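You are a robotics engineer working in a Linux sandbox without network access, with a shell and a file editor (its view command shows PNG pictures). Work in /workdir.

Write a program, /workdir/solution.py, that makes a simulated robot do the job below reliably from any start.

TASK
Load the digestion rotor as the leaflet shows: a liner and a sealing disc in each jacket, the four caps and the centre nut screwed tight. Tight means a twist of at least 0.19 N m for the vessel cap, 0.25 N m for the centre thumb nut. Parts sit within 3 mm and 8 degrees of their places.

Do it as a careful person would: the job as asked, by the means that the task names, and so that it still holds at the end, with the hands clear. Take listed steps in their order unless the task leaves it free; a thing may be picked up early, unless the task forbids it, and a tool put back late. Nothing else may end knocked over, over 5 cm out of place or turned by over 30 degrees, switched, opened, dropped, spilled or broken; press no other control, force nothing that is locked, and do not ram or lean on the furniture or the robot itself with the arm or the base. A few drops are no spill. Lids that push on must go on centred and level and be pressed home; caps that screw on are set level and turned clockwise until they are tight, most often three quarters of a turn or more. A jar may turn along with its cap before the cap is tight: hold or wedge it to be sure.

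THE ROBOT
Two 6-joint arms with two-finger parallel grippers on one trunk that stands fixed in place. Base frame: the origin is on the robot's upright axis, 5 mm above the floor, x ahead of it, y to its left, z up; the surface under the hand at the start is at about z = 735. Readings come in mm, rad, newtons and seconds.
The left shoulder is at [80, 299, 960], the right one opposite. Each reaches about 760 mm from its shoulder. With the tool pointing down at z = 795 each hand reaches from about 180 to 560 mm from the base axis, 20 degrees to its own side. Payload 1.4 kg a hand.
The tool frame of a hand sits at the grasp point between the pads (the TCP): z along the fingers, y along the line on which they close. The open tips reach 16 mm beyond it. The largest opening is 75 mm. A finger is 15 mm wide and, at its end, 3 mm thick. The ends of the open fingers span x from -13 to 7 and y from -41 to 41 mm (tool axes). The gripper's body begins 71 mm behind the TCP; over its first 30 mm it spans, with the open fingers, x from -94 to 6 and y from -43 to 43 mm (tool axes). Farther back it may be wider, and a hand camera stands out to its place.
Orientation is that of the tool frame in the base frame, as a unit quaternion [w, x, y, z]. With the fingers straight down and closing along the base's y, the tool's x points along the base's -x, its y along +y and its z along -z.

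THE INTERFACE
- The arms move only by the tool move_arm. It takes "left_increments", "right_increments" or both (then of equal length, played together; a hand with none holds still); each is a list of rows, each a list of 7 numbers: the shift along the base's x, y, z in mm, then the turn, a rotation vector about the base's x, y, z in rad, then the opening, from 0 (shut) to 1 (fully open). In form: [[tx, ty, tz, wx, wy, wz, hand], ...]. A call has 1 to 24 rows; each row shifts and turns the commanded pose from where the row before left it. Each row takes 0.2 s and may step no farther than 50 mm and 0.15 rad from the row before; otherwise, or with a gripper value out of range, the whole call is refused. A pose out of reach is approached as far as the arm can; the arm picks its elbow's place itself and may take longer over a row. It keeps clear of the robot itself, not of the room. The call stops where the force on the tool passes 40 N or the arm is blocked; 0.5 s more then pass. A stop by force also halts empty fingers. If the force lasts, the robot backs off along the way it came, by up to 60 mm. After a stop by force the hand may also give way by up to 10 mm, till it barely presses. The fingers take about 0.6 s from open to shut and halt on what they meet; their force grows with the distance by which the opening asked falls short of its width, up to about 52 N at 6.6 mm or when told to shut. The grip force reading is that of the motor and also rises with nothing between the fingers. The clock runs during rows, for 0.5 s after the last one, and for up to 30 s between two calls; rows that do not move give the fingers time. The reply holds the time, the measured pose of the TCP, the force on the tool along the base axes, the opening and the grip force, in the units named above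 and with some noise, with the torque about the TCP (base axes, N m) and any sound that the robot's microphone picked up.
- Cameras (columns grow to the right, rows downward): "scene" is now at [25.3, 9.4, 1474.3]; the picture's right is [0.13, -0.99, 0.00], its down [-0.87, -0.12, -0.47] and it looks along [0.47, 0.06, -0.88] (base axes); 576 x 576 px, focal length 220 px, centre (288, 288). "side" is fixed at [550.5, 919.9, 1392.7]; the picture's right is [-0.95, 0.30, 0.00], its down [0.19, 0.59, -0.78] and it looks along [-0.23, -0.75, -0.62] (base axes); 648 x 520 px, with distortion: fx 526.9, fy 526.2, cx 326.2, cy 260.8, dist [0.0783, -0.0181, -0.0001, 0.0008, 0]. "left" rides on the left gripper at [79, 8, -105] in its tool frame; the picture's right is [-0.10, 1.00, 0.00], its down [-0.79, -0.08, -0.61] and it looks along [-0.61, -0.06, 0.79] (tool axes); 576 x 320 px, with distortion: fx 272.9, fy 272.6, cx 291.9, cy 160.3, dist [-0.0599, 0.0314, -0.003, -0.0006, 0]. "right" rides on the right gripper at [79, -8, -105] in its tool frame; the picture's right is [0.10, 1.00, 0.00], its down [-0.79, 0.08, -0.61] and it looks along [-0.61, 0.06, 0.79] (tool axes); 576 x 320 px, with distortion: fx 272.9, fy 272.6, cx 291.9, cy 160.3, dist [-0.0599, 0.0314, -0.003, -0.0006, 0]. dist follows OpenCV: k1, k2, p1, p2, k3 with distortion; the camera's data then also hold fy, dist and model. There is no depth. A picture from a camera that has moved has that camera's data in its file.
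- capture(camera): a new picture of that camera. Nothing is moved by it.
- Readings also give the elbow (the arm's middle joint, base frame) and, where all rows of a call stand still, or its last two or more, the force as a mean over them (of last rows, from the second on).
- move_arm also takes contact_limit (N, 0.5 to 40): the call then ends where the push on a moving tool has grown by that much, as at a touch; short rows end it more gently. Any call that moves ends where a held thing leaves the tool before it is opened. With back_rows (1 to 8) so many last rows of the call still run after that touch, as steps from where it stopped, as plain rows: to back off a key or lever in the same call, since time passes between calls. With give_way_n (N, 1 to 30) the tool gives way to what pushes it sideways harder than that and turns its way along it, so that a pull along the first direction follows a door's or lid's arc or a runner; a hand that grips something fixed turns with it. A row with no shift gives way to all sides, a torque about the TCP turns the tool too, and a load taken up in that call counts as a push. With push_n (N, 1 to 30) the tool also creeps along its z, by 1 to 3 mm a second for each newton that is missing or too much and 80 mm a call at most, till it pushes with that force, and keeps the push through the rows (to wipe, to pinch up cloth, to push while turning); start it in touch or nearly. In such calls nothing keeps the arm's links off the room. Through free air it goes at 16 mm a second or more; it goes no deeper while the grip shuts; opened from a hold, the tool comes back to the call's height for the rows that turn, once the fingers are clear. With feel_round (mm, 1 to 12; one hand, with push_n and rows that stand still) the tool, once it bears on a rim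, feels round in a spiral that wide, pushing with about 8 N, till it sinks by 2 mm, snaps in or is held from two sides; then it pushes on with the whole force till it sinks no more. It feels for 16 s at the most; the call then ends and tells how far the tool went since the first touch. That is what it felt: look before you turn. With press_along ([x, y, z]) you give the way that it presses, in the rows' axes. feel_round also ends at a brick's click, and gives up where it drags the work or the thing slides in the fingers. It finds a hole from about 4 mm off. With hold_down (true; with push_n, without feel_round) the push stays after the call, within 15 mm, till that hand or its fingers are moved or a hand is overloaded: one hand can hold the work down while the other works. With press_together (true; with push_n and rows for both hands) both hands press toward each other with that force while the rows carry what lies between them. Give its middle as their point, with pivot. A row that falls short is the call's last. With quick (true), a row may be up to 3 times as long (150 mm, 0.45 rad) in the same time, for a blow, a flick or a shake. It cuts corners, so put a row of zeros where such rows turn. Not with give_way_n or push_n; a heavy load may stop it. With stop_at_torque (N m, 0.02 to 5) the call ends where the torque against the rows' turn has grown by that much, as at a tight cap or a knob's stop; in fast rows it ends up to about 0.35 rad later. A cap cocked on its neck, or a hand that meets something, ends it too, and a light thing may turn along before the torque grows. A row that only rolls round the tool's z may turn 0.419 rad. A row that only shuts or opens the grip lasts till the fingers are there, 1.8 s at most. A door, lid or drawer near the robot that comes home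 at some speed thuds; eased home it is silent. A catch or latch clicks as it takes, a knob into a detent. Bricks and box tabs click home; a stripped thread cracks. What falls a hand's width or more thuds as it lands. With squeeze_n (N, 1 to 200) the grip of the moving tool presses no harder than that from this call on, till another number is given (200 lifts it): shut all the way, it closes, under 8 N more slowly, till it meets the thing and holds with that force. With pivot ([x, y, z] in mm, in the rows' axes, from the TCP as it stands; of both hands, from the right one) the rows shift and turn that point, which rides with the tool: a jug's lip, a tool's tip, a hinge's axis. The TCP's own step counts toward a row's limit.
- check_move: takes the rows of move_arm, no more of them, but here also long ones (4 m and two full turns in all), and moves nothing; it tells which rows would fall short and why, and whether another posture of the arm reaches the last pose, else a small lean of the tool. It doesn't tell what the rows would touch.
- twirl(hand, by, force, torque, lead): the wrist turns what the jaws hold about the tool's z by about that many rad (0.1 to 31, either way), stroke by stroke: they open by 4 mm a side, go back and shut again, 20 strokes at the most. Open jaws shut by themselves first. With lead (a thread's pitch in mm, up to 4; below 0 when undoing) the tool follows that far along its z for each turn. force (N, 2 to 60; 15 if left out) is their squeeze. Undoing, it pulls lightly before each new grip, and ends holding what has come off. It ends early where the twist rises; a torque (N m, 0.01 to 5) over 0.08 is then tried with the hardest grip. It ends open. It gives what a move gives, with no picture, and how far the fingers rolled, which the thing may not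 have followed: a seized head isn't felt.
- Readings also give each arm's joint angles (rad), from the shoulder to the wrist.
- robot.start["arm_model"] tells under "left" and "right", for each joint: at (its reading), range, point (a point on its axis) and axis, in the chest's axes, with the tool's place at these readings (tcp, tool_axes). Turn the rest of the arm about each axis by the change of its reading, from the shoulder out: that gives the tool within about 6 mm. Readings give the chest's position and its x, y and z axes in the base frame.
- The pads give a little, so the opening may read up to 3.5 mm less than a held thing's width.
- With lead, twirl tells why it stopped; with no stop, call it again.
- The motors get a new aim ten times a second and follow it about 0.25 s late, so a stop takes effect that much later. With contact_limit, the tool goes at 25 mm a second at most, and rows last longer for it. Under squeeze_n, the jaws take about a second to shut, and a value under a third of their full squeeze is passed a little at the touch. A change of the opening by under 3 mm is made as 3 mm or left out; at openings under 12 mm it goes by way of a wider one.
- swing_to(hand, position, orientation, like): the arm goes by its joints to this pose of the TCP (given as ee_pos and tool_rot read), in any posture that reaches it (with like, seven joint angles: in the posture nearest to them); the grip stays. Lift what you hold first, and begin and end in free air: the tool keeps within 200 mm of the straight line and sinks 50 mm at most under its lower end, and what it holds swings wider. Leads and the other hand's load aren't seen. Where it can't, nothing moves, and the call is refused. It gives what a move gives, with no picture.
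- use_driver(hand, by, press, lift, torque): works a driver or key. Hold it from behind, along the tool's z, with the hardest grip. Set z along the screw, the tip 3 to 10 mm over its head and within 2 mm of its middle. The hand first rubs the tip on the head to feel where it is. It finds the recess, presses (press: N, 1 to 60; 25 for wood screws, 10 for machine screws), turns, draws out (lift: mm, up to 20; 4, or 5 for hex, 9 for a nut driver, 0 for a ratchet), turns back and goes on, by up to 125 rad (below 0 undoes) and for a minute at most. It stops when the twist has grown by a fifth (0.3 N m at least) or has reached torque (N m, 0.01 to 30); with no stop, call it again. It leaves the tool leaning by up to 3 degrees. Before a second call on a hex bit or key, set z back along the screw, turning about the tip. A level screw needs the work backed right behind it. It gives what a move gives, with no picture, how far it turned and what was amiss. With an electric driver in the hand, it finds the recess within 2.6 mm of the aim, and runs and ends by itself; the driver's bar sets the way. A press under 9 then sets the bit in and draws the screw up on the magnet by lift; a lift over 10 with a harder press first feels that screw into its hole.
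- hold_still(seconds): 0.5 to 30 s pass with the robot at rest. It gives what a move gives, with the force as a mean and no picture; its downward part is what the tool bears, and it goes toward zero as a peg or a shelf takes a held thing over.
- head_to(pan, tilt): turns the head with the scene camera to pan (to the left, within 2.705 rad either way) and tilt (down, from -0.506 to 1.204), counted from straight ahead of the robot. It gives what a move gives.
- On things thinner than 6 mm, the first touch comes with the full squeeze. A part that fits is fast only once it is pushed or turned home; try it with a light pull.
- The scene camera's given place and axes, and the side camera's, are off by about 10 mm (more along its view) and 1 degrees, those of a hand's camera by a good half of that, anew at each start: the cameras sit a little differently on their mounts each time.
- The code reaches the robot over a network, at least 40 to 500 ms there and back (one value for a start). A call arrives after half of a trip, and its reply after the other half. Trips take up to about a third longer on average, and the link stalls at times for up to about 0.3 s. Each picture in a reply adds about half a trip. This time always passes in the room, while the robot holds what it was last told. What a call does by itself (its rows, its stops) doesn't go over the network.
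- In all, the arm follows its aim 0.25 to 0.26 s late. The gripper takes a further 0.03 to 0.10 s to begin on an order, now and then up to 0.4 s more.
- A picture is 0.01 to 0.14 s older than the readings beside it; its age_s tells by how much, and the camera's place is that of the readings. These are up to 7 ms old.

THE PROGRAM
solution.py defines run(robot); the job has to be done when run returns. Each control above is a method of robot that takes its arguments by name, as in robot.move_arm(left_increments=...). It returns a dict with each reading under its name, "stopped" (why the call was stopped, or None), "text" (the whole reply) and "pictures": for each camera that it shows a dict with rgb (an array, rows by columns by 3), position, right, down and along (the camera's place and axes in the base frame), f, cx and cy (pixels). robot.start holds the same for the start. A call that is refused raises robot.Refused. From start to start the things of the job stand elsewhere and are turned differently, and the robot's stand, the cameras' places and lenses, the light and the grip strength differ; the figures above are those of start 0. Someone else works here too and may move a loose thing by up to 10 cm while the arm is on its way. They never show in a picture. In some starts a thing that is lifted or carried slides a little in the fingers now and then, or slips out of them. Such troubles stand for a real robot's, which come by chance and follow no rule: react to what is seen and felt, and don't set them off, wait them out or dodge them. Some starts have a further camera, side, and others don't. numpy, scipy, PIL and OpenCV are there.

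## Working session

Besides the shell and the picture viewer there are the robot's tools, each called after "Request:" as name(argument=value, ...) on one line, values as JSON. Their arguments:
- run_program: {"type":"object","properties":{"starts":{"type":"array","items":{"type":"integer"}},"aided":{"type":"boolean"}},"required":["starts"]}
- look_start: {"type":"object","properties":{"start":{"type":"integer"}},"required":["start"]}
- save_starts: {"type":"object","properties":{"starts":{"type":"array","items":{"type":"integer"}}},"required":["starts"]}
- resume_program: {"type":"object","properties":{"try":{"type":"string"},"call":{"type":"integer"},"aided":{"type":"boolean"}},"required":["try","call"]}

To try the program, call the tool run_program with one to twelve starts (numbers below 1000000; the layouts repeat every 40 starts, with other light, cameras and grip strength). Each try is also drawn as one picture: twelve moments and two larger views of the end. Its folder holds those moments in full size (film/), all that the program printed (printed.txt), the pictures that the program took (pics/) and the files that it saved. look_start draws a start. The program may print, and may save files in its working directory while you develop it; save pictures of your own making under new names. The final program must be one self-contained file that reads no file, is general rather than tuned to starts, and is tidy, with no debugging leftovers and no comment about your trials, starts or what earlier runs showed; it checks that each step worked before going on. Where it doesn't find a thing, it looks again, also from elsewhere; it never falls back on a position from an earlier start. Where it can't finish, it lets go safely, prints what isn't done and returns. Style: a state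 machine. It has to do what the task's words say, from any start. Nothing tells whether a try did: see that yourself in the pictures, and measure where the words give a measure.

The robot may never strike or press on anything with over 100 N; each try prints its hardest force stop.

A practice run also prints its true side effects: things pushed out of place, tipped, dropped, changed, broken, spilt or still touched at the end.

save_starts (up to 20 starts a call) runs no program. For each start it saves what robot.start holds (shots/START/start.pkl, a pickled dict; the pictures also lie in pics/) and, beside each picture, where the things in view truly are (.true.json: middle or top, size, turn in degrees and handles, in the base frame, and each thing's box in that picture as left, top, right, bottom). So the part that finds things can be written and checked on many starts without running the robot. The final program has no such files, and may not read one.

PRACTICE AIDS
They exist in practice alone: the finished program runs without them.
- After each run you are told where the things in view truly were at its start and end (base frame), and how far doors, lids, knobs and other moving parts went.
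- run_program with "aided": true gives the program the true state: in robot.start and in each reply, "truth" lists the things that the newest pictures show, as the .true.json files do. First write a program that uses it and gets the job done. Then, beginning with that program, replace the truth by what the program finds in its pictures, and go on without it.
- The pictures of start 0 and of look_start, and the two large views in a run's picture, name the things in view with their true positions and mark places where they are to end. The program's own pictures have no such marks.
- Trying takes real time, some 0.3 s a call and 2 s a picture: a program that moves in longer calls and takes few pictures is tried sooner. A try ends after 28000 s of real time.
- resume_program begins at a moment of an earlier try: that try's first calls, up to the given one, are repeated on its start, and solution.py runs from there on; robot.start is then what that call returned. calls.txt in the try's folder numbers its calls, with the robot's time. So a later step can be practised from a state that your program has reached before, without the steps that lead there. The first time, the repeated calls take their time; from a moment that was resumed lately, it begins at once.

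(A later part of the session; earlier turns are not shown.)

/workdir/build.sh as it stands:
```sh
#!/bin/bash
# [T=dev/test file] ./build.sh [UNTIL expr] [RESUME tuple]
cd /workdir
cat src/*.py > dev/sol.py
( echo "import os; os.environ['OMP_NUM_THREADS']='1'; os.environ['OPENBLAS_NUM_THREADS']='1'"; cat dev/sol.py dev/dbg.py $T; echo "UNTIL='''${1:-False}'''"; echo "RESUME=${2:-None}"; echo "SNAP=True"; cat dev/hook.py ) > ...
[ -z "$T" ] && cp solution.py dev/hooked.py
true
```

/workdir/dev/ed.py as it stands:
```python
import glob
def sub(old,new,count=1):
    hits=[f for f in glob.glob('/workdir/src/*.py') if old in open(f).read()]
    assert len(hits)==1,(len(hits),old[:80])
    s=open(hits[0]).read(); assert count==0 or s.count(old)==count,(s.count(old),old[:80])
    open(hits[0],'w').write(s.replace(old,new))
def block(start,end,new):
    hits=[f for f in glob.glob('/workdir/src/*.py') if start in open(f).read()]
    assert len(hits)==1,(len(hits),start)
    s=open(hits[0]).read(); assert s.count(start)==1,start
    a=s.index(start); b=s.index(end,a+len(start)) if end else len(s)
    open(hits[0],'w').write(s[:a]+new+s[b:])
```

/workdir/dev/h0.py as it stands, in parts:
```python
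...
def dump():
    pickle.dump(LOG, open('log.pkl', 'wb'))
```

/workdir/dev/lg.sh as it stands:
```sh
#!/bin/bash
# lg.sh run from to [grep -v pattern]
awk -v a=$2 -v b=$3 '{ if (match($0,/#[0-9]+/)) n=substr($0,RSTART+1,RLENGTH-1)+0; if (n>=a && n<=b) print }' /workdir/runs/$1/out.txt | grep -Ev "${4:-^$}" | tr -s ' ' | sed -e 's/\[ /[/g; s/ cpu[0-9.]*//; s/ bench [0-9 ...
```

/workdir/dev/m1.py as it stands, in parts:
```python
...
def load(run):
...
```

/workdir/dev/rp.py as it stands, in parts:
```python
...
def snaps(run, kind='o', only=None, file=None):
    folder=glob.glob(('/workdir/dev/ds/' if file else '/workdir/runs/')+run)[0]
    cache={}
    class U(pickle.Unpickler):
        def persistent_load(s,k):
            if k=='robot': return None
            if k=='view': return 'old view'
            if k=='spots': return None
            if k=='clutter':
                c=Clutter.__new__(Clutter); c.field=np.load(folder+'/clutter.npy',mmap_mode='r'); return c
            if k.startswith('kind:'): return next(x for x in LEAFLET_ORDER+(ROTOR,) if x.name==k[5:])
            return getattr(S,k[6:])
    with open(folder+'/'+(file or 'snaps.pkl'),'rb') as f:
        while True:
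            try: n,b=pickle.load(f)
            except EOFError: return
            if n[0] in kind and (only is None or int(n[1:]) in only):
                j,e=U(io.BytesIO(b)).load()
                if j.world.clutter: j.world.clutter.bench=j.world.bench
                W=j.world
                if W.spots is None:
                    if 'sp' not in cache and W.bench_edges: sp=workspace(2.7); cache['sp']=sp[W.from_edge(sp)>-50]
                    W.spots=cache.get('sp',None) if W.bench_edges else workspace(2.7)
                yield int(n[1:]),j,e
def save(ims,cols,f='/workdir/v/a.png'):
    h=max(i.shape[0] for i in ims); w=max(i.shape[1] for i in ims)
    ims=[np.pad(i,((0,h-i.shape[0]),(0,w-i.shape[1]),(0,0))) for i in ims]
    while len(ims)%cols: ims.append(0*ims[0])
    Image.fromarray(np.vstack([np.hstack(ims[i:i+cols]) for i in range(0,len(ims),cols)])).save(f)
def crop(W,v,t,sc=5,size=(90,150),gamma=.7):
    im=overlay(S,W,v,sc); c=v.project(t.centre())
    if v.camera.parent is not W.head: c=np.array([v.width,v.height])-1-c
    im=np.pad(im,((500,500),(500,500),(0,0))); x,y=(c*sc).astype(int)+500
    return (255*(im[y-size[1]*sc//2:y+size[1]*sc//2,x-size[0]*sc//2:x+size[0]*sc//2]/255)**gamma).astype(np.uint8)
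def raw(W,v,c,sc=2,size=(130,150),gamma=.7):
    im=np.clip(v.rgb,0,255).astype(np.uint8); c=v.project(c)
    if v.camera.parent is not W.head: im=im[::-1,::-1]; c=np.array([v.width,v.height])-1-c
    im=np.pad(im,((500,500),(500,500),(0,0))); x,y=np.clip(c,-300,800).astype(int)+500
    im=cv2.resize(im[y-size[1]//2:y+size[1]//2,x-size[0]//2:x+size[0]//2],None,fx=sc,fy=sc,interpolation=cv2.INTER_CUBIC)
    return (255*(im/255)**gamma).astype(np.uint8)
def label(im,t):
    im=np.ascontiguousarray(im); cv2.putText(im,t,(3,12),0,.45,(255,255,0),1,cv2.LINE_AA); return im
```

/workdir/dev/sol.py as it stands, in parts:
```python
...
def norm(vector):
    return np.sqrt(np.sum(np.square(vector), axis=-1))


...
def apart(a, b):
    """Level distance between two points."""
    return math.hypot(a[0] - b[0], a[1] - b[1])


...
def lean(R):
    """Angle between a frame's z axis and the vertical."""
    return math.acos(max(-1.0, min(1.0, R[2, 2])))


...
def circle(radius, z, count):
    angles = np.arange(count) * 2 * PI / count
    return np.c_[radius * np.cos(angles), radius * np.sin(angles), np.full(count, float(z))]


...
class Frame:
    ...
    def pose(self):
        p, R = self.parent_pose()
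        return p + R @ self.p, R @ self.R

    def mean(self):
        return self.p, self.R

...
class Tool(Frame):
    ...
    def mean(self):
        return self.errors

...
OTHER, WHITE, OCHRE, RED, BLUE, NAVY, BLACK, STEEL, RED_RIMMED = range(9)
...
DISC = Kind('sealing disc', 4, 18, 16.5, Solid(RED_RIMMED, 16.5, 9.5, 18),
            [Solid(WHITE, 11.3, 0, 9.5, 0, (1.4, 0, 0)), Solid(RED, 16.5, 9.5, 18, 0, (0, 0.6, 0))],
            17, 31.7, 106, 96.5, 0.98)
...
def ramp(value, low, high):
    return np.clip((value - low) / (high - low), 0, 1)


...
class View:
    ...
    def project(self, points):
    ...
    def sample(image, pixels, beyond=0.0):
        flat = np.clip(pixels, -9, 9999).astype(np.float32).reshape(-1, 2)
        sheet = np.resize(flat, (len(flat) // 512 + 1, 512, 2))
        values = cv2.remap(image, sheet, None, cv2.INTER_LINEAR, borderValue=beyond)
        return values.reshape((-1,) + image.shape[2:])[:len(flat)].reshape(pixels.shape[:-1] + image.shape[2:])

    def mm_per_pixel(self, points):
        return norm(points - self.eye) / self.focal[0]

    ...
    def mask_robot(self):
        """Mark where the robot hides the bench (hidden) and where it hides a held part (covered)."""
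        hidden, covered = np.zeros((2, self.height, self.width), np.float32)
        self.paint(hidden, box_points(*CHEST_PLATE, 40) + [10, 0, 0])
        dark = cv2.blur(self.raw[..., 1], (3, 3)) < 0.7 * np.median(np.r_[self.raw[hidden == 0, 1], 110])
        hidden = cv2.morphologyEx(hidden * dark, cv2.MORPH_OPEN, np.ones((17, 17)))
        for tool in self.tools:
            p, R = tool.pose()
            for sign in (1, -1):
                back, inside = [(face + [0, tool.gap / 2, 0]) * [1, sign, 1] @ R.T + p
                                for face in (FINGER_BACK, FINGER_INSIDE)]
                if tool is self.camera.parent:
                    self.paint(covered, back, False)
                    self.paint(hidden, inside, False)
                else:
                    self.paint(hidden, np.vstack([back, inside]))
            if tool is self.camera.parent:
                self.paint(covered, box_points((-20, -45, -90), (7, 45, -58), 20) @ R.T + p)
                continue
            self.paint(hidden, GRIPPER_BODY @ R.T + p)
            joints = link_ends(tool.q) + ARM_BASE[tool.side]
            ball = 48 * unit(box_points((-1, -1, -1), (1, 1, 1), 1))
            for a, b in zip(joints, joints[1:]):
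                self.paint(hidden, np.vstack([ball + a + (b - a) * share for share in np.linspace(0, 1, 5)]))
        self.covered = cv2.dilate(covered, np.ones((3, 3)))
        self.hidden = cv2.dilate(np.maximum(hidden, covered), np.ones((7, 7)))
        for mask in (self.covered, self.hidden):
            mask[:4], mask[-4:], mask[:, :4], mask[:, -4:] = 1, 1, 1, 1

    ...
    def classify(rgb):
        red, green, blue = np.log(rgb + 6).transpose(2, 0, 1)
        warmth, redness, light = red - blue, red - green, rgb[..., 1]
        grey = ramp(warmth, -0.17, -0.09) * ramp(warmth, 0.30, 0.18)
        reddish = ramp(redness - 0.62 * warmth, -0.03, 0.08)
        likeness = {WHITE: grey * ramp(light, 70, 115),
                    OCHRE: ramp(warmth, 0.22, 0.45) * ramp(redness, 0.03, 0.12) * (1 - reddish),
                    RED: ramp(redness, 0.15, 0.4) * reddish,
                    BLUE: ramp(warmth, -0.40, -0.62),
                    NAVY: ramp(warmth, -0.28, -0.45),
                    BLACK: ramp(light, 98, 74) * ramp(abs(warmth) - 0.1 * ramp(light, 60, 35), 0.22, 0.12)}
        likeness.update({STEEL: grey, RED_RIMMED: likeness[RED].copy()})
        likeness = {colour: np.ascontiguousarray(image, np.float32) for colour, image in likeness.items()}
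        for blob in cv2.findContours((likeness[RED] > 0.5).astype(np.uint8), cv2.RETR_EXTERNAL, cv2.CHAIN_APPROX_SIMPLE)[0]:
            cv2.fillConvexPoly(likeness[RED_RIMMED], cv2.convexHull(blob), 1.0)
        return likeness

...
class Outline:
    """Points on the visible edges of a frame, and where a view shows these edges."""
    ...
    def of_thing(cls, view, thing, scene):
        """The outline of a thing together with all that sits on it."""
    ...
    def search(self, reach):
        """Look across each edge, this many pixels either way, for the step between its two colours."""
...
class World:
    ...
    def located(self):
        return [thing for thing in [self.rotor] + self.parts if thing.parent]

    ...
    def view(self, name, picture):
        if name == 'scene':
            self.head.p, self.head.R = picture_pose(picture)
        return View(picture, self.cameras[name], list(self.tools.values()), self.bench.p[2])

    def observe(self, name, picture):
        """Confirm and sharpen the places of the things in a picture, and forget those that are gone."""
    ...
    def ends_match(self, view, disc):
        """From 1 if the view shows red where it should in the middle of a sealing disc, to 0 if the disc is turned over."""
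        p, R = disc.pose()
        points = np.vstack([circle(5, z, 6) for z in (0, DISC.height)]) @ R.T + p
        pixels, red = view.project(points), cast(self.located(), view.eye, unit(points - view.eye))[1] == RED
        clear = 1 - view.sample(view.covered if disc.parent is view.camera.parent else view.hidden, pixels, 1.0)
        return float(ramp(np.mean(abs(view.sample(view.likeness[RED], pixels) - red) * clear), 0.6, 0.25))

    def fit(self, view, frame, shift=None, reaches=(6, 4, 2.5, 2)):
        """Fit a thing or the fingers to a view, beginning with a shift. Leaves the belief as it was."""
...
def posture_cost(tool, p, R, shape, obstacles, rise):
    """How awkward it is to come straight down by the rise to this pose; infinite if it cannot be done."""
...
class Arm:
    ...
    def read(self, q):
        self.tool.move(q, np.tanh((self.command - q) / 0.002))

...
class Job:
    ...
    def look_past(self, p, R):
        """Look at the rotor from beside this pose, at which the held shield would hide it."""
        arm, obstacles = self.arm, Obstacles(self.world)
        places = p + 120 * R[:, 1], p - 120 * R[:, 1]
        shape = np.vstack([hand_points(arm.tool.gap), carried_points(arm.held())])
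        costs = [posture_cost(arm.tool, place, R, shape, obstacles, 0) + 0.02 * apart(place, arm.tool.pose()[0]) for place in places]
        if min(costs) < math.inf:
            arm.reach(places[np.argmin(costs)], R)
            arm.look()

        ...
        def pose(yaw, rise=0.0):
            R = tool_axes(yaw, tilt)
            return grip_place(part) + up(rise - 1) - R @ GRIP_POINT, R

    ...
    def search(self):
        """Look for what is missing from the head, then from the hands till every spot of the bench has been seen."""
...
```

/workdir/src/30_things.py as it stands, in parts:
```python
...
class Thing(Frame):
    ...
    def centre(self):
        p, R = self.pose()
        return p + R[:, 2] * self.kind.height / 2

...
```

```bash
cd /workdir/dev && cat > g1.py <<'EOF'
from rp import *
ims=[]
for run,ns in (('046_start137',[475,482,478]),('046_start57',[483,486]),('046_start177',[714])):
    for n,j,(name,pic,a,k,tr) in snaps(run,'o',ns):
        W=j.world; v=W.view(name,pic)
        im=v.raw.copy(); m=v.hidden>0.5
        im[m]=(im[m]*[1,1,0.4]+[0,40,0]).clip(0,255)
        if name!='scene': im=im[::-1,::-1]
        else: im=im[256:]
        ims.append(label(im,'%s %d'%(run,n)))
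save(ims,2)
EOF
python g1.py; cd ..; dev/lg.sh 046_start177 470 512 | head -80
```

```text
 #470 move r n7 t911 p [376.7 105.3 860.2] e [-0.7 0.6 1.5] [2 -2 -2 3 -1 1] F [1 0 3] Tz 0.03 gap 31.3
 #471 move r n1 t912 p [377. 105.2 860.2] e [0.2 -0.1 3.1] [0 -4 -5 8 -1 0] F [1 2 4] Tz 0.04 gap 31.3
== #471 t912 w1181 release sealing disc 11 [373. 101.5 830.3] right cost 0.0 tilt 0.40 yaw 0.92 
 #472 move r n2 t914 p [377. 105.3 860.9] e [0.3 0. 3.8] [1 -5 -5 8 -3 0] F [1 2 1] Tz 0.01 gap 35.5
 #473 move r n2 t915 p [376.8 105.5 860.9] e [0.1 0.2 3.8] [1 -5 -5 8 -3 0] F [2 2 0] Tz 0.01 gap 41.4
 #474 move r n5 t917 p [376. 103.7 889.6] e [-0.9 -1.1 -1.9] [0 -11 28 -22 -1 -1] F [0 -2 -3] Tz 0.01 gap 41.4
== #474 t917 w1184 check sealing disc 11 [372.6 102. 830.5] right cost 0.0 tilt 0.40 yaw 0.92 
 #475 look right rotor [406.7 145.9] 1.708 r85 j72 j90 j91 j78 d93
 SEATED disc True 0.3 0.1 0.1 lean 0.3 sup 0.94
== #475 t917 w1186 choose
 #476 look scene rotor [406.5 145.7] 1.709 r87 j81 c99 c100 d100
== #476 t917 w1190 approach sealing disc 10 [265. 127.9 733.5] left cost 1.0 tilt 0.40 yaw -1.18 
 #477 move r n24 t925 p [312.4 -488.8 1048. ] e [82.8 24.9 -10.7] [258 128 -76 -73 -3 -12] F [7 -3 5] Tz -0.08 gap 41.4
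 #478 move r n5 t927 p [230.6 -515. 1059.1] e [1.1 -1.3 0.4] [5 -1 0 -8 -9 -7] F [2 -2 0] Tz -0.03 gap 41.4
 #479 move l n24 t932 p [271.7 118.7 815.4] e [0.8 0.8 7.6] [2 -27 -13 40 4 2] F [0 0 4] Tz 0.06 gap 52.9
 #480 move l n1 t933 p [269.6 120.3 808. ] e [-1.4 2.4 0.3] [2 -8 5 8 4 2] F [0 0 3] Tz 0.04 gap 52.9
 #481 look left rotor [405.7 145.4] 1.706 r82 j86 j85 j78 c98 d90 n89
== #481 t933 w1201 grasp sealing disc 10 [265.1 127.8 733.6] left cost 1.0 tilt 0.40 yaw -1.18 
 #482 move l n6 t936 p [270. 117.7 765.6] e [-0.5 0.7 -0.2] [0 0 -1 6 1 -3] F [0 0 4] Tz 0.08 gap 52.9
 #483 look left rotor [405.6 145.2] 1.706 r82 j86 j94 j80 c100 d84 n83
 #484 move l n2 t938 p [270.3 118. 765.9] e [-0.3 1. 0. ] [1 -1 -2 8 2 -1] F [0 0 0] Tz 0.02 gap 31.3
 #485 move l n6 t940 p [269.4 119. 806.1] e [-1.3 1.4 -0.5] [1 -3 5 2 0 -2] F [0 -1 -4] Tz -0.01 gap 31.3
== #485 t940 w1207 carry sealing disc 10 [263.8 129. 773. ] left cost 1.0 tilt 0.40 yaw -1.18 
 #486 move l n16 t943 p [453.5 103.1 897.4] e [-2.1 -0.2 1.5] [-2 -7 3 5 0 2] F [0 0 3] Tz -0.04 gap 31.3
== #486 t943 w1211 align sealing disc 10 [447.2 110.8 864.4] left cost 1.0 tilt 0.40 yaw -0.39 
 #487 look left rotor [405.9 145.2] 1.708 r88 s99 j96 j98 !d[7. -0.]
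 held [-1. 0. 0.8] lean 0.4 sup 0.85
 FINDHELD False 0.8498678111239168
== #487 t943 w1213 set_down sealing disc 10 [446.3 109.5 865.6] left cost 1.0 tilt 0.40 yaw -0.39 
 #488 move l n13 t948 p [310. -12.9 797.5] e [0. -0.2 1.4] [2 -2 -4 8 -5 -1] F [0 0 2] Tz 0.0 gap 31.3
 #489 look left rotor [405.8 145.1] 1.705 r84 s92 j68 c100 c100 d88
 held [-1. -0.2 1.2] lean 0.6 sup 0.88
 #490 move l n7 t950 p [307.7 -11.5 765.8] e [-1. 1.3 1.1] [-1 -4 -2 15 1 -2] F [0 0 2] Tz 0.01 gap 31.3
 #491 move l n2 t951 p [308.4 -11.2 766.4] e [-0.3 1.5 1.7] [2 -5 -4 17 -1 -2] F [0 0 0] Tz -0.01 gap 51.5
 #492 move l n6 t953 p [309.6 -11.4 807.9] e [0.9 0.2 -1.4] [1 5 0 -4 2 -2] F [-1 0 -3] Tz 0.02 gap 51.5
 #493 look left rotor [406.1 145.3] 1.704 r81 s100 j59 c99 c100 c99 d87
== #493 t953 w1223 choose
 #494 look scene rotor [406. 145.2] 1.704 c99 c100 c99 c99 !s[477. -80.]
== #494 t953 w1227 approach sealing disc 10 [308.5 2.4 733.9] left cost 0.1 tilt 0.40 yaw -1.44 
 #495 move l n8 t958 p [313.8 -9.8 809.1] e [1.5 1. 0.8] [5 -2 -2 3 0 0] F [-2 0 2] Tz 0.09 gap 51.5
 #496 look left rotor [406. 145.2] 1.704 s94 c97 c100 d90 n100 !j[-39. 39.]
== #496 t958 w1231 grasp sealing disc 10 [308.7 2.4 733.8] left cost 0.1 tilt 0.40 yaw -1.44 
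 #497 move l n6 t960 p [309.6 -8.2 766.4] e [-1.8 3. 0.8] [-1 -11 14 -1 6 3] F [1 0 2] Tz -0.03 gap 51.5
 #498 look left rotor [406. 145.2] 1.704 s91 c99 d87 n77
 #499 move l n1 t962 p [309.8 -10. 764.6] e [-0.4 2.4 -0.8] [1 -1 5 1 5 0] F [-3 3 2] Tz 0.07 gap 51.5
 #500 move l n1 t962 p [310.4 -11.2 765.8] e [0.2 1. 0.5] [2 -3 3 0 0 0] F [-1 1 -2] Tz 0.0 gap 51.5
 #501 move l n2 t964 p [311. -10.1 765.7] e [0.9 2.1 0.3] [5 -3 3 2 0 -1] F [2 -1 0] Tz 0.02 gap 31.1
 #502 move l n5 t965 p [311.6 -11.5 803.7] e [0.3 -1.1 -2.5] [-2 9 -1 -9 1 0] F [1 -1 -3] Tz -0.05 gap 31.1
== #502 t965 w1237 carry sealing disc 10 [308.6 0.2 771.2] left cost 0.1 tilt 0.40 yaw -1.44 
 #503 move l n16 t969 p [456.1 103.2 895. ] e [1.1 -1.3 -0.1] [0 9 -14 9 -5 -1] F [-1 1 2] Tz -0.07 gap 31.1
== #503 t969 w1241 align sealing disc 10 [450.6 109.9 862.7] left cost 0.1 tilt 0.40 yaw -0.39 
 #504 look left rotor [406.3 145.5] 1.706 r88 s99 j94 j97 !d[6. 0.]
 held [-2.1 0. 0.8] lean 0.5 sup 0.87
 FINDHELD False 0.8722700792519914
== #504 t969 w1243 set_down sealing disc 10 [449.9 108.9 863.7] left cost 0.1 tilt 0.40 yaw -0.39 
 #505 move l n14 t974 p [309.4 -11.3 799. ] e [0.2 0.6 3. ] [2 -8 -3 13 -2 1] F [0 0 4] Tz -0.03 gap 31.1
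 #506 look left rotor [405.8 145.2] 1.707 r81 s92 j59 c100 c99 d85
 held [-1.9 0.1 1.3] lean 0.3 sup 0.86
 #507 move l n7 t976 p [306.4 -13.4 765.4] e [-1.2 -0.7 0.7] [-4 -2 0 3 2 1] F [-1 2 4] Tz -0.04 gap 31.1
 #508 move l n2 t977 p [306.4 -13.4 766. ] e [-1.2 -0.7 1.3] [-4 -4 -1 5 2 -1] F [0 0 -1] Tz -0.04 gap 52.2
 #509 move l n6 t979 p [307.1 -12.9 808.8] e [0.2 1. -0. ] [2 -4 7 -7 0 0] F [0 -1 -4] Tz -0.01 gap 52.2
 #510 look left rotor [405.8 145.1] 1.706 r79 s100 j63 c97 c100 c98 d89
== #510 t979 w1254 choose
 #511 look scene rotor [405.8 145. ] 1.706 c99 c100 c99 c100 !s[477. -80.]
== #511 t979 w1257 approach sealing disc 10 [307.8 -0. 733.9] left cost 0.1 tilt 0.40 yaw -1.57 
 #512 move l n9 t984 p [311.1 -15.5 806.7] e [-0. -1.5 -1.5] [-1 8 -6 -1 -2 5] F [-6 6 0] Tz 0.04 gap 52.2
```

View /workdir/v/a.png

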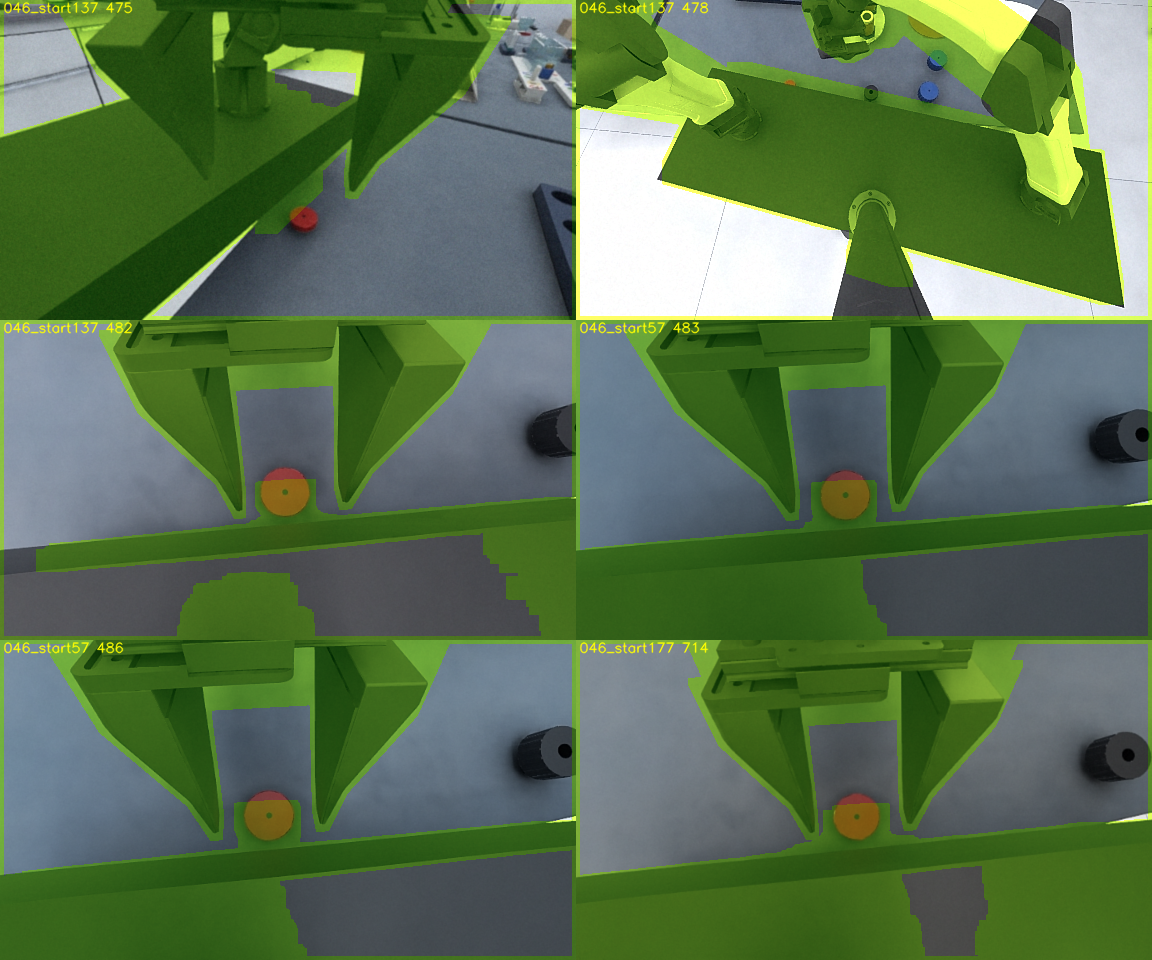

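```bash
cd /workdir/dev && grep -n "FINDHELD False" ../runs/04[2-6]*/out.txt | awk -F: '{print $1}' | uniq -c; for r in 046_start224 046_start229; do grep -B3 "FINDHELD False" ../runs/$r/out.txt | grep look; done; cat > g2.py <<'EOF'
from rp import *
import re
ims=[]
for f in sorted(glob.glob('/workdir/runs/04[2-6]*/out.txt')):
    L=open(f).read().split('\n'); ns=[]
    for i,l in enumerate(L):
        if 'FINDHELD False' in l:
            k=max(k for k in range(i) if ' look ' in L[k]); ns.append(int(re.search(r'#(\d+)',L[k]).group(1)))
    run=f.split('/')[-2]
    for n,j,(name,pic,a,k,tr) in snaps(run,'o',ns[:3]) if ns else []:
        W=j.world; v=W.observe(name,pic); part=j.plan.part
        o=Outline.of_thing(v,part,W.located())
        ft=W.fit(v,part)
        print(run,n,part.kind.name,len(o.points),ft.support,ft.count,W.ends_match(v,part) if part.kind is DISC else '')
        ims.append(label(crop(W,v,part,3,(110,110)),'%s %d'%(run[4:],n)))
save(ims,4)
EOF
python g2.py
```

```text
     10 ../runs/046_start177/out.txt
      1 ../runs/046_start224/out.txt
      1 ../runs/046_start229/out.txt
   #283 look left cpu0.3 bench 744.1 rotor [432.5  12.8] -1.671 r89 s92 j89 j92 j94 !d[13. -0.]
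   #243 look left cpu0.2 bench 737.5 rotor [441.1  51.6] -1.438 r83 s94 j99 j97 !d[ 9. -0.]
046_start177 487 sealing disc 32 0.4298770771396457 31 0.5269128084182739
046_start177 504 sealing disc 34 0.3585023419354028 33 0.3487761616706848
046_start177 519 sealing disc 32 0.42636273170243316 32 0.5780678987503052
046_start224 283 sealing disc 32 0.10592234745539124 31 0.07652878761291504
046_start229 243 sealing disc 32 0.28704656561907005 32 0.46157053112983704
```

View /workdir/v/a.png

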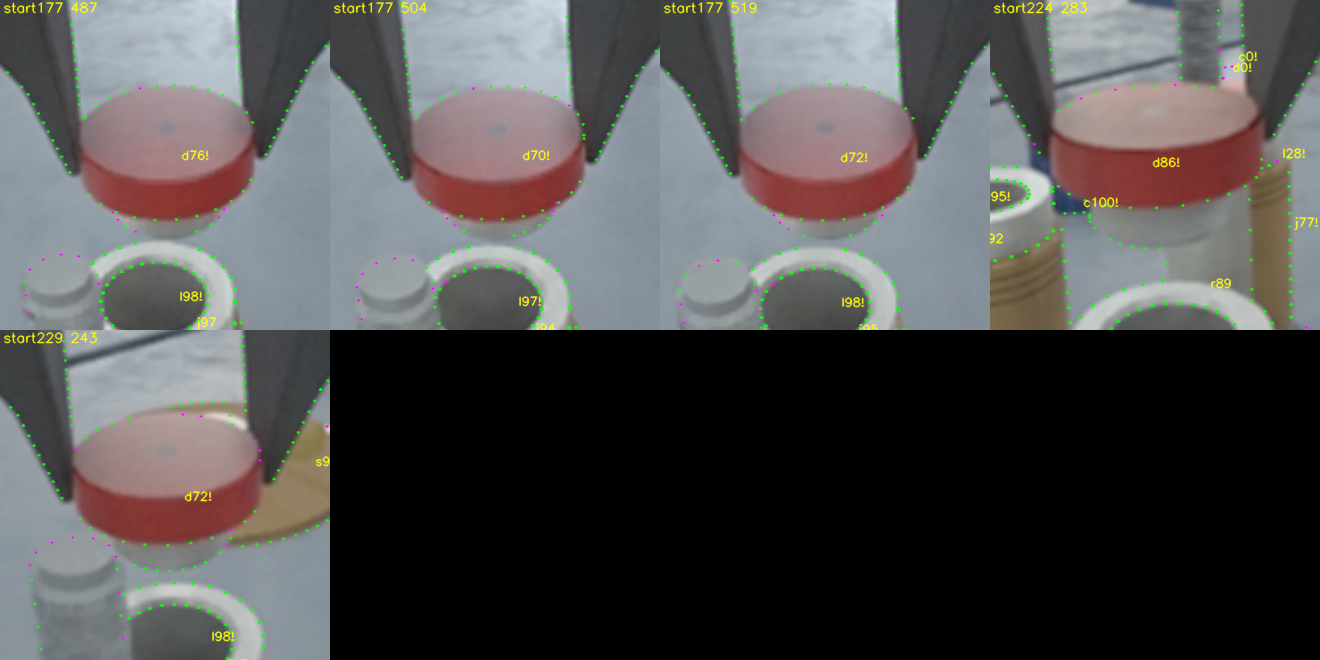

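```bash
cd /workdir/dev && cat src 2>/dev/null; sed -n 1,145p ../src/30_things.py | grep -n "RED\|DISC" ; ls ds; ls ../runs/*/snaps.pkl | wc -l; cat > g3.py <<'EOF'
from rp import *
out=[]
runs=sorted(glob.glob('/workdir/runs/*/snaps.pkl'))[int(sys.argv[1])::2]
for f in runs:
    run=f.split('/')[-2]
    txt=open(f.replace('snaps.pkl','out.txt')).read()
    import re
    ns={int(m.group(1)) for m in re.finditer(r'#(\d+) look [^\n]* (?:d\d|!d)',txt)}
    for n,j,(name,pic,a,k,tr) in snaps(run,'o',ns):
        W=j.world
        ds=[t for t in W.located() if t.kind is DISC and (t.parent is W.bench or isinstance(t.parent,Tool))]
        inv=[t for t in ds if t.pose()[1][2,2]<0.7]
        if not inv and (name=='scene' or n%3) : continue
        v=W.observe(name,pic) if inv else W.view(name,pic)
        for t in ds:
            if not t.parent or (t in inv and t.seen_in is not v): continue
            if t not in inv and not (t is getattr(j.plan,'part',None) and norm(t.centre()-v.eye)<200): continue
            p,R=t.pose()
            z=DISC.height if (v.eye-p)@R[:,2]>0 else 0
            pts=circle(5,z,6)@R.T+p; px=v.project(pts)
            if v.sample(v.covered if isinstance(t.parent,Tool) else v.hidden,px,1.0).max()>0.5: continue
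            c=v.sample(cv2.GaussianBlur(v.rgb,(0,0),0.6),px)+6
            out.append((run,n,name,z>0,float(v.mm_per_pixel(p)),float(np.log(c[:,0]/c[:,1]).mean()),float(c[:,1].mean())))
pickle.dump(out,open('/tmp/g3_%s.pkl'%sys.argv[1],'wb'))
EOF
(timeout 570 python g3.py 0 & timeout 570 python g3.py 1; wait)
```

```text
3:OTHER, WHITE, OCHRE, RED, BLUE, NAVY, BLACK, STEEL, RED_RIMMED = range(9)
83:DISC = Kind('sealing disc', 4, 18, 16.5, Solid(RED_RIMMED, 16.5, 9.5, 18),
84:            [Solid(WHITE, 11.3, 0, 9.5, 0, (1.4, 0, 0)), Solid(RED, 16.5, 9.5, 18, 0, (0, 0.6, 0))],
93:LEAFLET_ORDER = (JACKET, LINER, DISC, CAP, SHIELD, NUT)
036_start146
036_start37
036_start38
036_start39
036_start44
036_start45
036_start46
036_start47
036_start48
036_start50
036_start51
036_start52
e1.pkl
e3.pkl
idx.pkl
low.pkl
52
```

```bash
cd /workdir/dev && ls -la /tmp/g3_*; python -c "
import pickle,numpy as np
o=pickle.load(open('/tmp/g3_0.pkl','rb'))+pickle.load(open('/tmp/g3_1.pkl','rb'))
top=[x for x in o if x[3]]; bot=[x for x in o if not x[3]]
print(len(top),len(bot))
print(np.percentile([x[5] for x in top],[0,1,2,5,10,50]).round(2))
for x in sorted(top,key=lambda x:x[5])[:12]: print(x[:3],np.round(x[4:],2))
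print()
for x in sorted(bot,key=lambda x:-x[5])[:25]: print(x[:3],np.round(x[4:],2))
"
```

```text
-rw-r--r-- 1 agent agent 18740 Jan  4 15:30 /tmp/g3_0.pkl
-rw-r--r-- 1 agent agent 14517 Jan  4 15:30 /tmp/g3_1.pkl
561 172
[-0.12  0.    0.22  0.32  0.43  0.8 ]
('040_start8', 24, 'right') [ 6.5000e-01 -1.2000e-01  1.2054e+02]
('045_start220', 306, 'left') [  0.58  -0.11 103.64]
('041_start37', 366, 'right') [  0.7   -0.11 106.78]
('045_start221', 297, 'left') [ 5.7000e-01 -1.0000e-01  1.0284e+02]
('043_start171', 405, 'left') [ 4.9000e-01 -4.0000e-02  1.4362e+02]
('041_start38', 428, 'left') [ 5.500e-01 -1.000e-02  2.022e+02]
('041_start146', 504, 'left') [  0.62   0.   126.58]
('041_start146', 544, 'left') [5.6000e-01 1.4000e-01 1.6882e+02]
('046_start229', 243, 'left') [  0.56   0.2  119.73]
('046_start177', 504, 'left') [  0.6    0.2  114.69]
('046_start177', 519, 'left') [  0.59   0.21 112.35]
('046_start177', 534, 'left') [  0.6    0.21 111.94]

('041_start46', 436, 'scene') [3.4700e+00 2.0000e-02 2.2244e+02]
('041_start46', 435, 'scene') [3.470e+00 1.000e-02 2.222e+02]
('041_start46', 449, 'scene') [3.4600e+00 1.0000e-02 2.2486e+02]
('041_start146', 555, 'scene') [  3.66   0.   222.67]
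('041_start146', 519, 'scene') [  3.66   0.   219.7 ]
('041_start46', 452, 'scene') [  3.46   0.   228.17]
('041_start146', 540, 'scene') [  3.66   0.   216.3 ]
('041_start46', 447, 'scene') [  3.46   0.   228.44]
('041_start146', 552, 'scene') [  3.66   0.   220.57]
('041_start146', 520, 'scene') [  3.66  -0.   221.85]
('041_start50', 336, 'left') [  1.5   -0.   198.79]
('041_start146', 550, 'scene') [  3.66  -0.   223.08]
('041_start50', 348, 'scene') [  2.95  -0.   214.84]
('041_start50', 401, 'scene') [  2.95  -0.   215.93]
('041_start146', 577, 'scene') [ 3.6600e+00 -1.0000e-02  2.1727e+02]
('041_start50', 363, 'scene') [ 2.9500e+00 -1.0000e-02  2.1472e+02]
('041_start45', 642, 'left') [ 5.7000e-01 -1.0000e-02  1.8089e+02]
('041_start44', 492, 'left') [ 1.7500e+00 -1.0000e-02  2.1027e+02]
('041_start50', 327, 'left') [ 9.7000e-01 -1.0000e-02  2.0876e+02]
('041_start44', 462, 'scene') [ 3.340e+00 -1.000e-02  2.207e+02]
('041_start46', 492, 'scene') [ 3.7500e+00 -1.0000e-02  2.3754e+02]
('041_start50', 367, 'scene') [ 2.9500e+00 -1.0000e-02  1.9021e+02]
('041_start38', 418, 'scene') [ 4.4800e+00 -1.0000e-02  2.0279e+02]
('041_start44', 488, 'scene') [ 3.3400e+00 -1.0000e-02  2.2187e+02]
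('041_start44', 460, 'scene') [ 3.3400e+00 -1.0000e-02  2.2384e+02]
```

```bash
cd /workdir/dev && cat > e.py <<'EOF'
from ed import *
sub("OTHER, WHITE, OCHRE, RED, BLUE, NAVY, BLACK, STEEL, RED_RIMMED = range(9)","OTHER, WHITE, OCHRE, RED, BLUE, NAVY, BLACK, STEEL, RED_RIMMED, RED_IN_GLARE = range(10)")
sub("""                    RED: ramp(redness, 0.15, 0.4) * reddish,
""","""                    RED: ramp(redness, 0.15, 0.4) * reddish,
                    RED_IN_GLARE: ramp(redness, 0.05, 0.17),
""")
sub("abs(view.sample(view.likeness[RED], pixels) - red)","abs(view.sample(view.likeness[RED_IN_GLARE], pixels) - red)")
sub("""        dark = cv2.blur(self.raw[..., 1], (3, 3)) < 0.7 * np.median(np.r_[self.raw[hidden == 0, 1], 110])
""","""        light = cv2.blur(self.raw.max(2), (3, 3))
        dark = light < 0.7 * np.median(np.r_[light[hidden == 0], 120])
""")
sub("""        costs = [posture_cost(arm.tool, place, R, shape, obstacles, 0) + 0.02 * apart(place, arm.tool.pose()[0]) for place in places]
""","""        costs = [posture_cost(arm.tool, place, R, shape, obstacles, 0) + 0.02 * apart(place, arm.tool.pose()[0])
                 for place in places]
""")
EOF
python e.py; cd ..; ./build.sh "spy.n>2500"; cd dev; cat > g4.py <<'EOF'
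from rp import *
import re
for f in sorted(glob.glob('/workdir/runs/*/snaps.pkl'))[int(sys.argv[1])::2]:
    run=f.split('/')[-2]
    txt=open(f.replace('snaps.pkl','out.txt')).read()
    ns={int(m.group(1)) for m in re.finditer(r'#(\d+) look [^\n]* (?:d\d|!d)',txt)}
    cnt=0
    for n,j,(name,pic,a,k,tr) in snaps(run,'o',ns):
        W=j.world
        inv=[t for t in W.located() if t.kind is DISC and t.pose()[1][2,2]<0.7]
        if not inv: continue
        v=W.observe(name,pic)
        for t in inv:
            if not t.parent: continue
            new=W.ends_match(v,t); keep=v.likeness[RED_IN_GLARE]; v.likeness[RED_IN_GLARE]=v.likeness[RED]; old=W.ends_match(v,t); v.likeness[RED_IN_GLARE]=keep
            cnt+=1
            if abs(new-old)>0.1: print(run,n,name,round(lean(t.pose()[1]),2),round(old,2),round(new,2),t.seen_in is v)
    if cnt: print(run,cnt)
EOF
(timeout 570 python g4.py 0 & timeout 570 python g4.py 1; wait); python g2.py; python g1.py
```

```text
041_start37 8
041_start45 557 scene 3.14 1.0 0.78 False
041_start45 574 right 3.14 1.0 0.29 False
041_start45 586 scene 3.14 1.0 0.73 False
041_start45 613 left 3.14 1.0 0.0 False
041_start45 615 left 3.14 1.0 0.0 False
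041_start45 618 left 3.14 1.0 0.0 False
041_start45 624 left 3.14 1.0 0.0 False
041_start45 76
041_start47 36
041_start50 40
045_start217 1
045_start221 4
046_start177 1
046_start227 7
041_start146 29
041_start38 117
041_start44 418 scene 3.09 1.0 0.84 True
041_start44 420 scene 3.09 1.0 0.85 True
041_start44 423 scene 3.09 1.0 0.86 True
041_start44 447 scene 3.1 1.0 0.89 True
041_start44 460 scene 3.1 1.0 0.85 True
041_start44 462 scene 3.1 1.0 0.85 True
041_start44 465 scene 3.1 1.0 0.86 True
041_start44 478 scene 3.1 1.0 0.87 True
041_start44 480 scene 3.1 1.0 0.85 True
041_start44 487 scene 3.1 1.0 0.84 True
041_start44 488 scene 3.09 1.0 0.84 True
041_start44 512 scene 3.11 1.0 0.87 True
041_start44 56
041_start46 71
041_start51 61
046_start177 487 sealing disc 31 0.7820441003607211 31 1.0
046_start177 504 sealing disc 33 0.7527879867772229 34 1.0
046_start177 519 sealing disc 32 0.7313560609216527 32 1.0
046_start224 283 sealing disc 31 0.8746404731811519 29 1.0
046_start229 243 sealing disc 32 0.691921825397255 34 1.0
```

View /workdir/v/a.png

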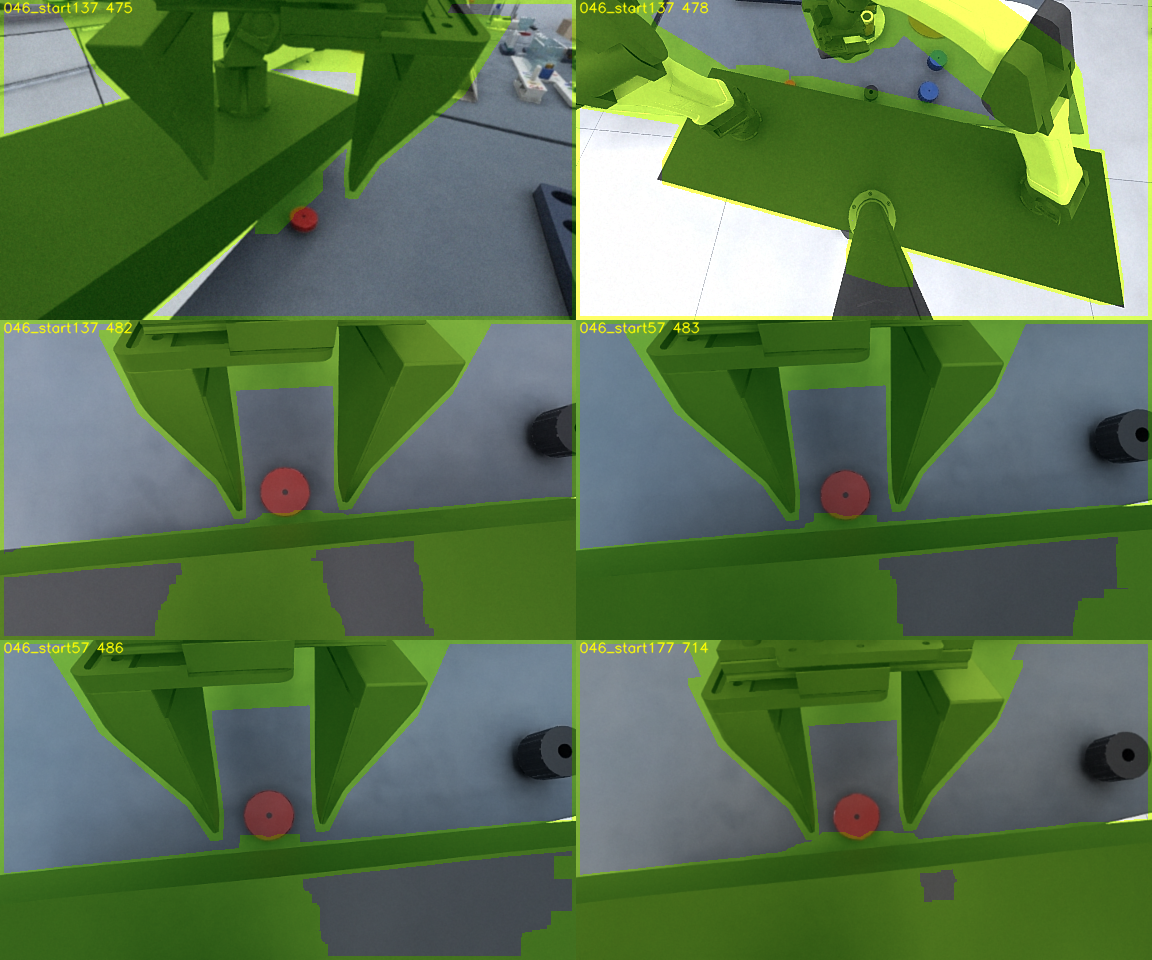

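```bash
cd /workdir/dev && cat > e.py <<'EOF'
from ed import *
sub("RED_IN_GLARE: ramp(redness, 0.05, 0.17),","RED_IN_GLARE: ramp(redness, 0.05, 0.17) * reddish,")
EOF
python e.py; cd ..; ./build.sh "spy.n>2500"; cd dev; python g2.py; grep -n "moves" hook.py; sed -n 1,135p ../src/20_belief.py | sed -n 60,135p; grep -h "robot's body" ../runs/04*/out.txt | wc -l;  grep -c "robot's body" ../runs/04*/out.txt | grep -v ':0'
```

```text
046_start177 487 sealing disc 31 0.7820441003607211 31 1.0
046_start177 504 sealing disc 33 0.7527879867772229 34 1.0
046_start177 519 sealing disc 32 0.7313560609216527 32 1.0
046_start224 283 sealing disc 31 0.7719242728686448 29 0.8840894103050232
046_start229 243 sealing disc 32 0.691921825397255 34 1.0
16:                with open('moves.pkl', 'ab') as f: pickle.dump((s.n, s.t, k, kw, {x: d[x] for x in d if x.startswith(k) or x == 'stopped'}, a.aim, q), f)
            spread[:3, 3:] = np.cross(spread[3:, 3:].T, self.p - pivot).T
        self.belief.cov[self.slot, self.slot] += spread @ spread.T

    def put(self, parent, p, R, sigma, pivot=None):
        """Start afresh from a pose within a parent."""
        self.parent, self.p, self.R = parent, np.array(p, float), R
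        self.belief.cov[self.slot, :] = 0
        self.belief.cov[:, self.slot] = 0
        self.loosen(sigma, pivot)

    def pose_in(self, other):
        (p, R), (origin, axes) = self.pose(), other.pose()
        return (p - origin) @ axes, axes.T @ R


class Tool(Frame):
    """The true TCP. Each joint is off its reading by an offset, sag, play and a local remainder."""
    SIGMA = np.array([[12, 12, 12, 50, 50, 50], [0, 1.2, 1.5, 2.5, 3, 0],
                      [1.5, .8, .8, 1, 1, 1], [1, 1, 1.2, 2.5, 2.5, 2.5]]) * 1e-3
    USUAL = np.array([[0, 0, 0, 0, 0, 0], [0, .6, .5, 2, 3.5, 0],
                      [-2.5, -1, -.5, -.5, -1, -.6], [0, 0, 0, 0, 0, 0]]) * 1e-3

    def __init__(self, belief, side, q):
        self.side, self.errors, self.q, self.play, self.gap = side, self.USUAL.copy(), q, np.zeros(6), FULL_GAP
        base = Frame(belief, None, ARM_BASE[side], EYE, [3, 3, 3, .006, .006, .003])
        super().__init__(belief, base, *forward(q), self.SIGMA.ravel())
        self.move(q, self.play)
        self.barred = []    # joint angles that the arm was stopped from reaching

    @staticmethod
    def causes(q, play):
        return np.array([np.ones(6), gravity_load(q), play, np.ones(6)])

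    def true_angles(self, q, play):
        return q + (self.errors * self.causes(q, play)).sum(0)

    def move(self, q, play):
        """Take new readings; the local remainder fades as the arm goes elsewhere."""
        kept = math.exp(-norm(q - self.q) / 1.5)
        rest = slice(self.slot.stop - 6, self.slot.stop)
        self.belief.cov[rest, :] *= kept
        self.belief.cov[:, rest] *= kept
        self.belief.cov[rest, rest] += np.diag((1 - kept ** 2) * self.SIGMA[3] ** 2)
        self.q, self.play = q, play
        self.set_mean(self.errors * [[1], [1], [1], [kept]], np.zeros(24))

    def mean(self):
        return self.errors

    def set_mean(self, mean, change):
        self.errors = mean + change.reshape(4, 6)
        self.p, self.R = forward(self.true_angles(self.q, self.play))

    def own_motions(self):
        joints = jacobian(self.true_angles(self.q, self.play))
        return np.hstack([joints * cause for cause in self.causes(self.q, self.play)])

    def trouble_at(self, q):
        """About how often the arm was stopped on its way to such joint angles."""
        return sum(math.exp(-(norm(q - barred) / 0.3) ** 2) for barred in self.barred)

    def pose_at(self, q):
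        """Where the TCP would truly be at these readings."""
        (origin, axes), (p, R) = self.parent_pose(), forward(self.true_angles(q, np.zeros(6)))
        return origin + axes @ p, axes @ R

    def solve(self, p, R):
        """The readings at which the TCP truly has this pose, or None."""
        origin, axes = self.parent_pose()
        angles = inverse((p - origin) @ axes, axes.T @ R)
        if angles is None:
            return None
        q = angles - self.errors[0]
        return q + angles - self.true_angles(q, np.zeros(6))


53
../runs/041_start37/out.txt:1
../runs/041_start44/out.txt:2
../runs/045_start217/out.txt:15
../runs/046_start137/out.txt:13
../runs/046_start177/out.txt:14
../runs/046_start57/out.txt:8
```

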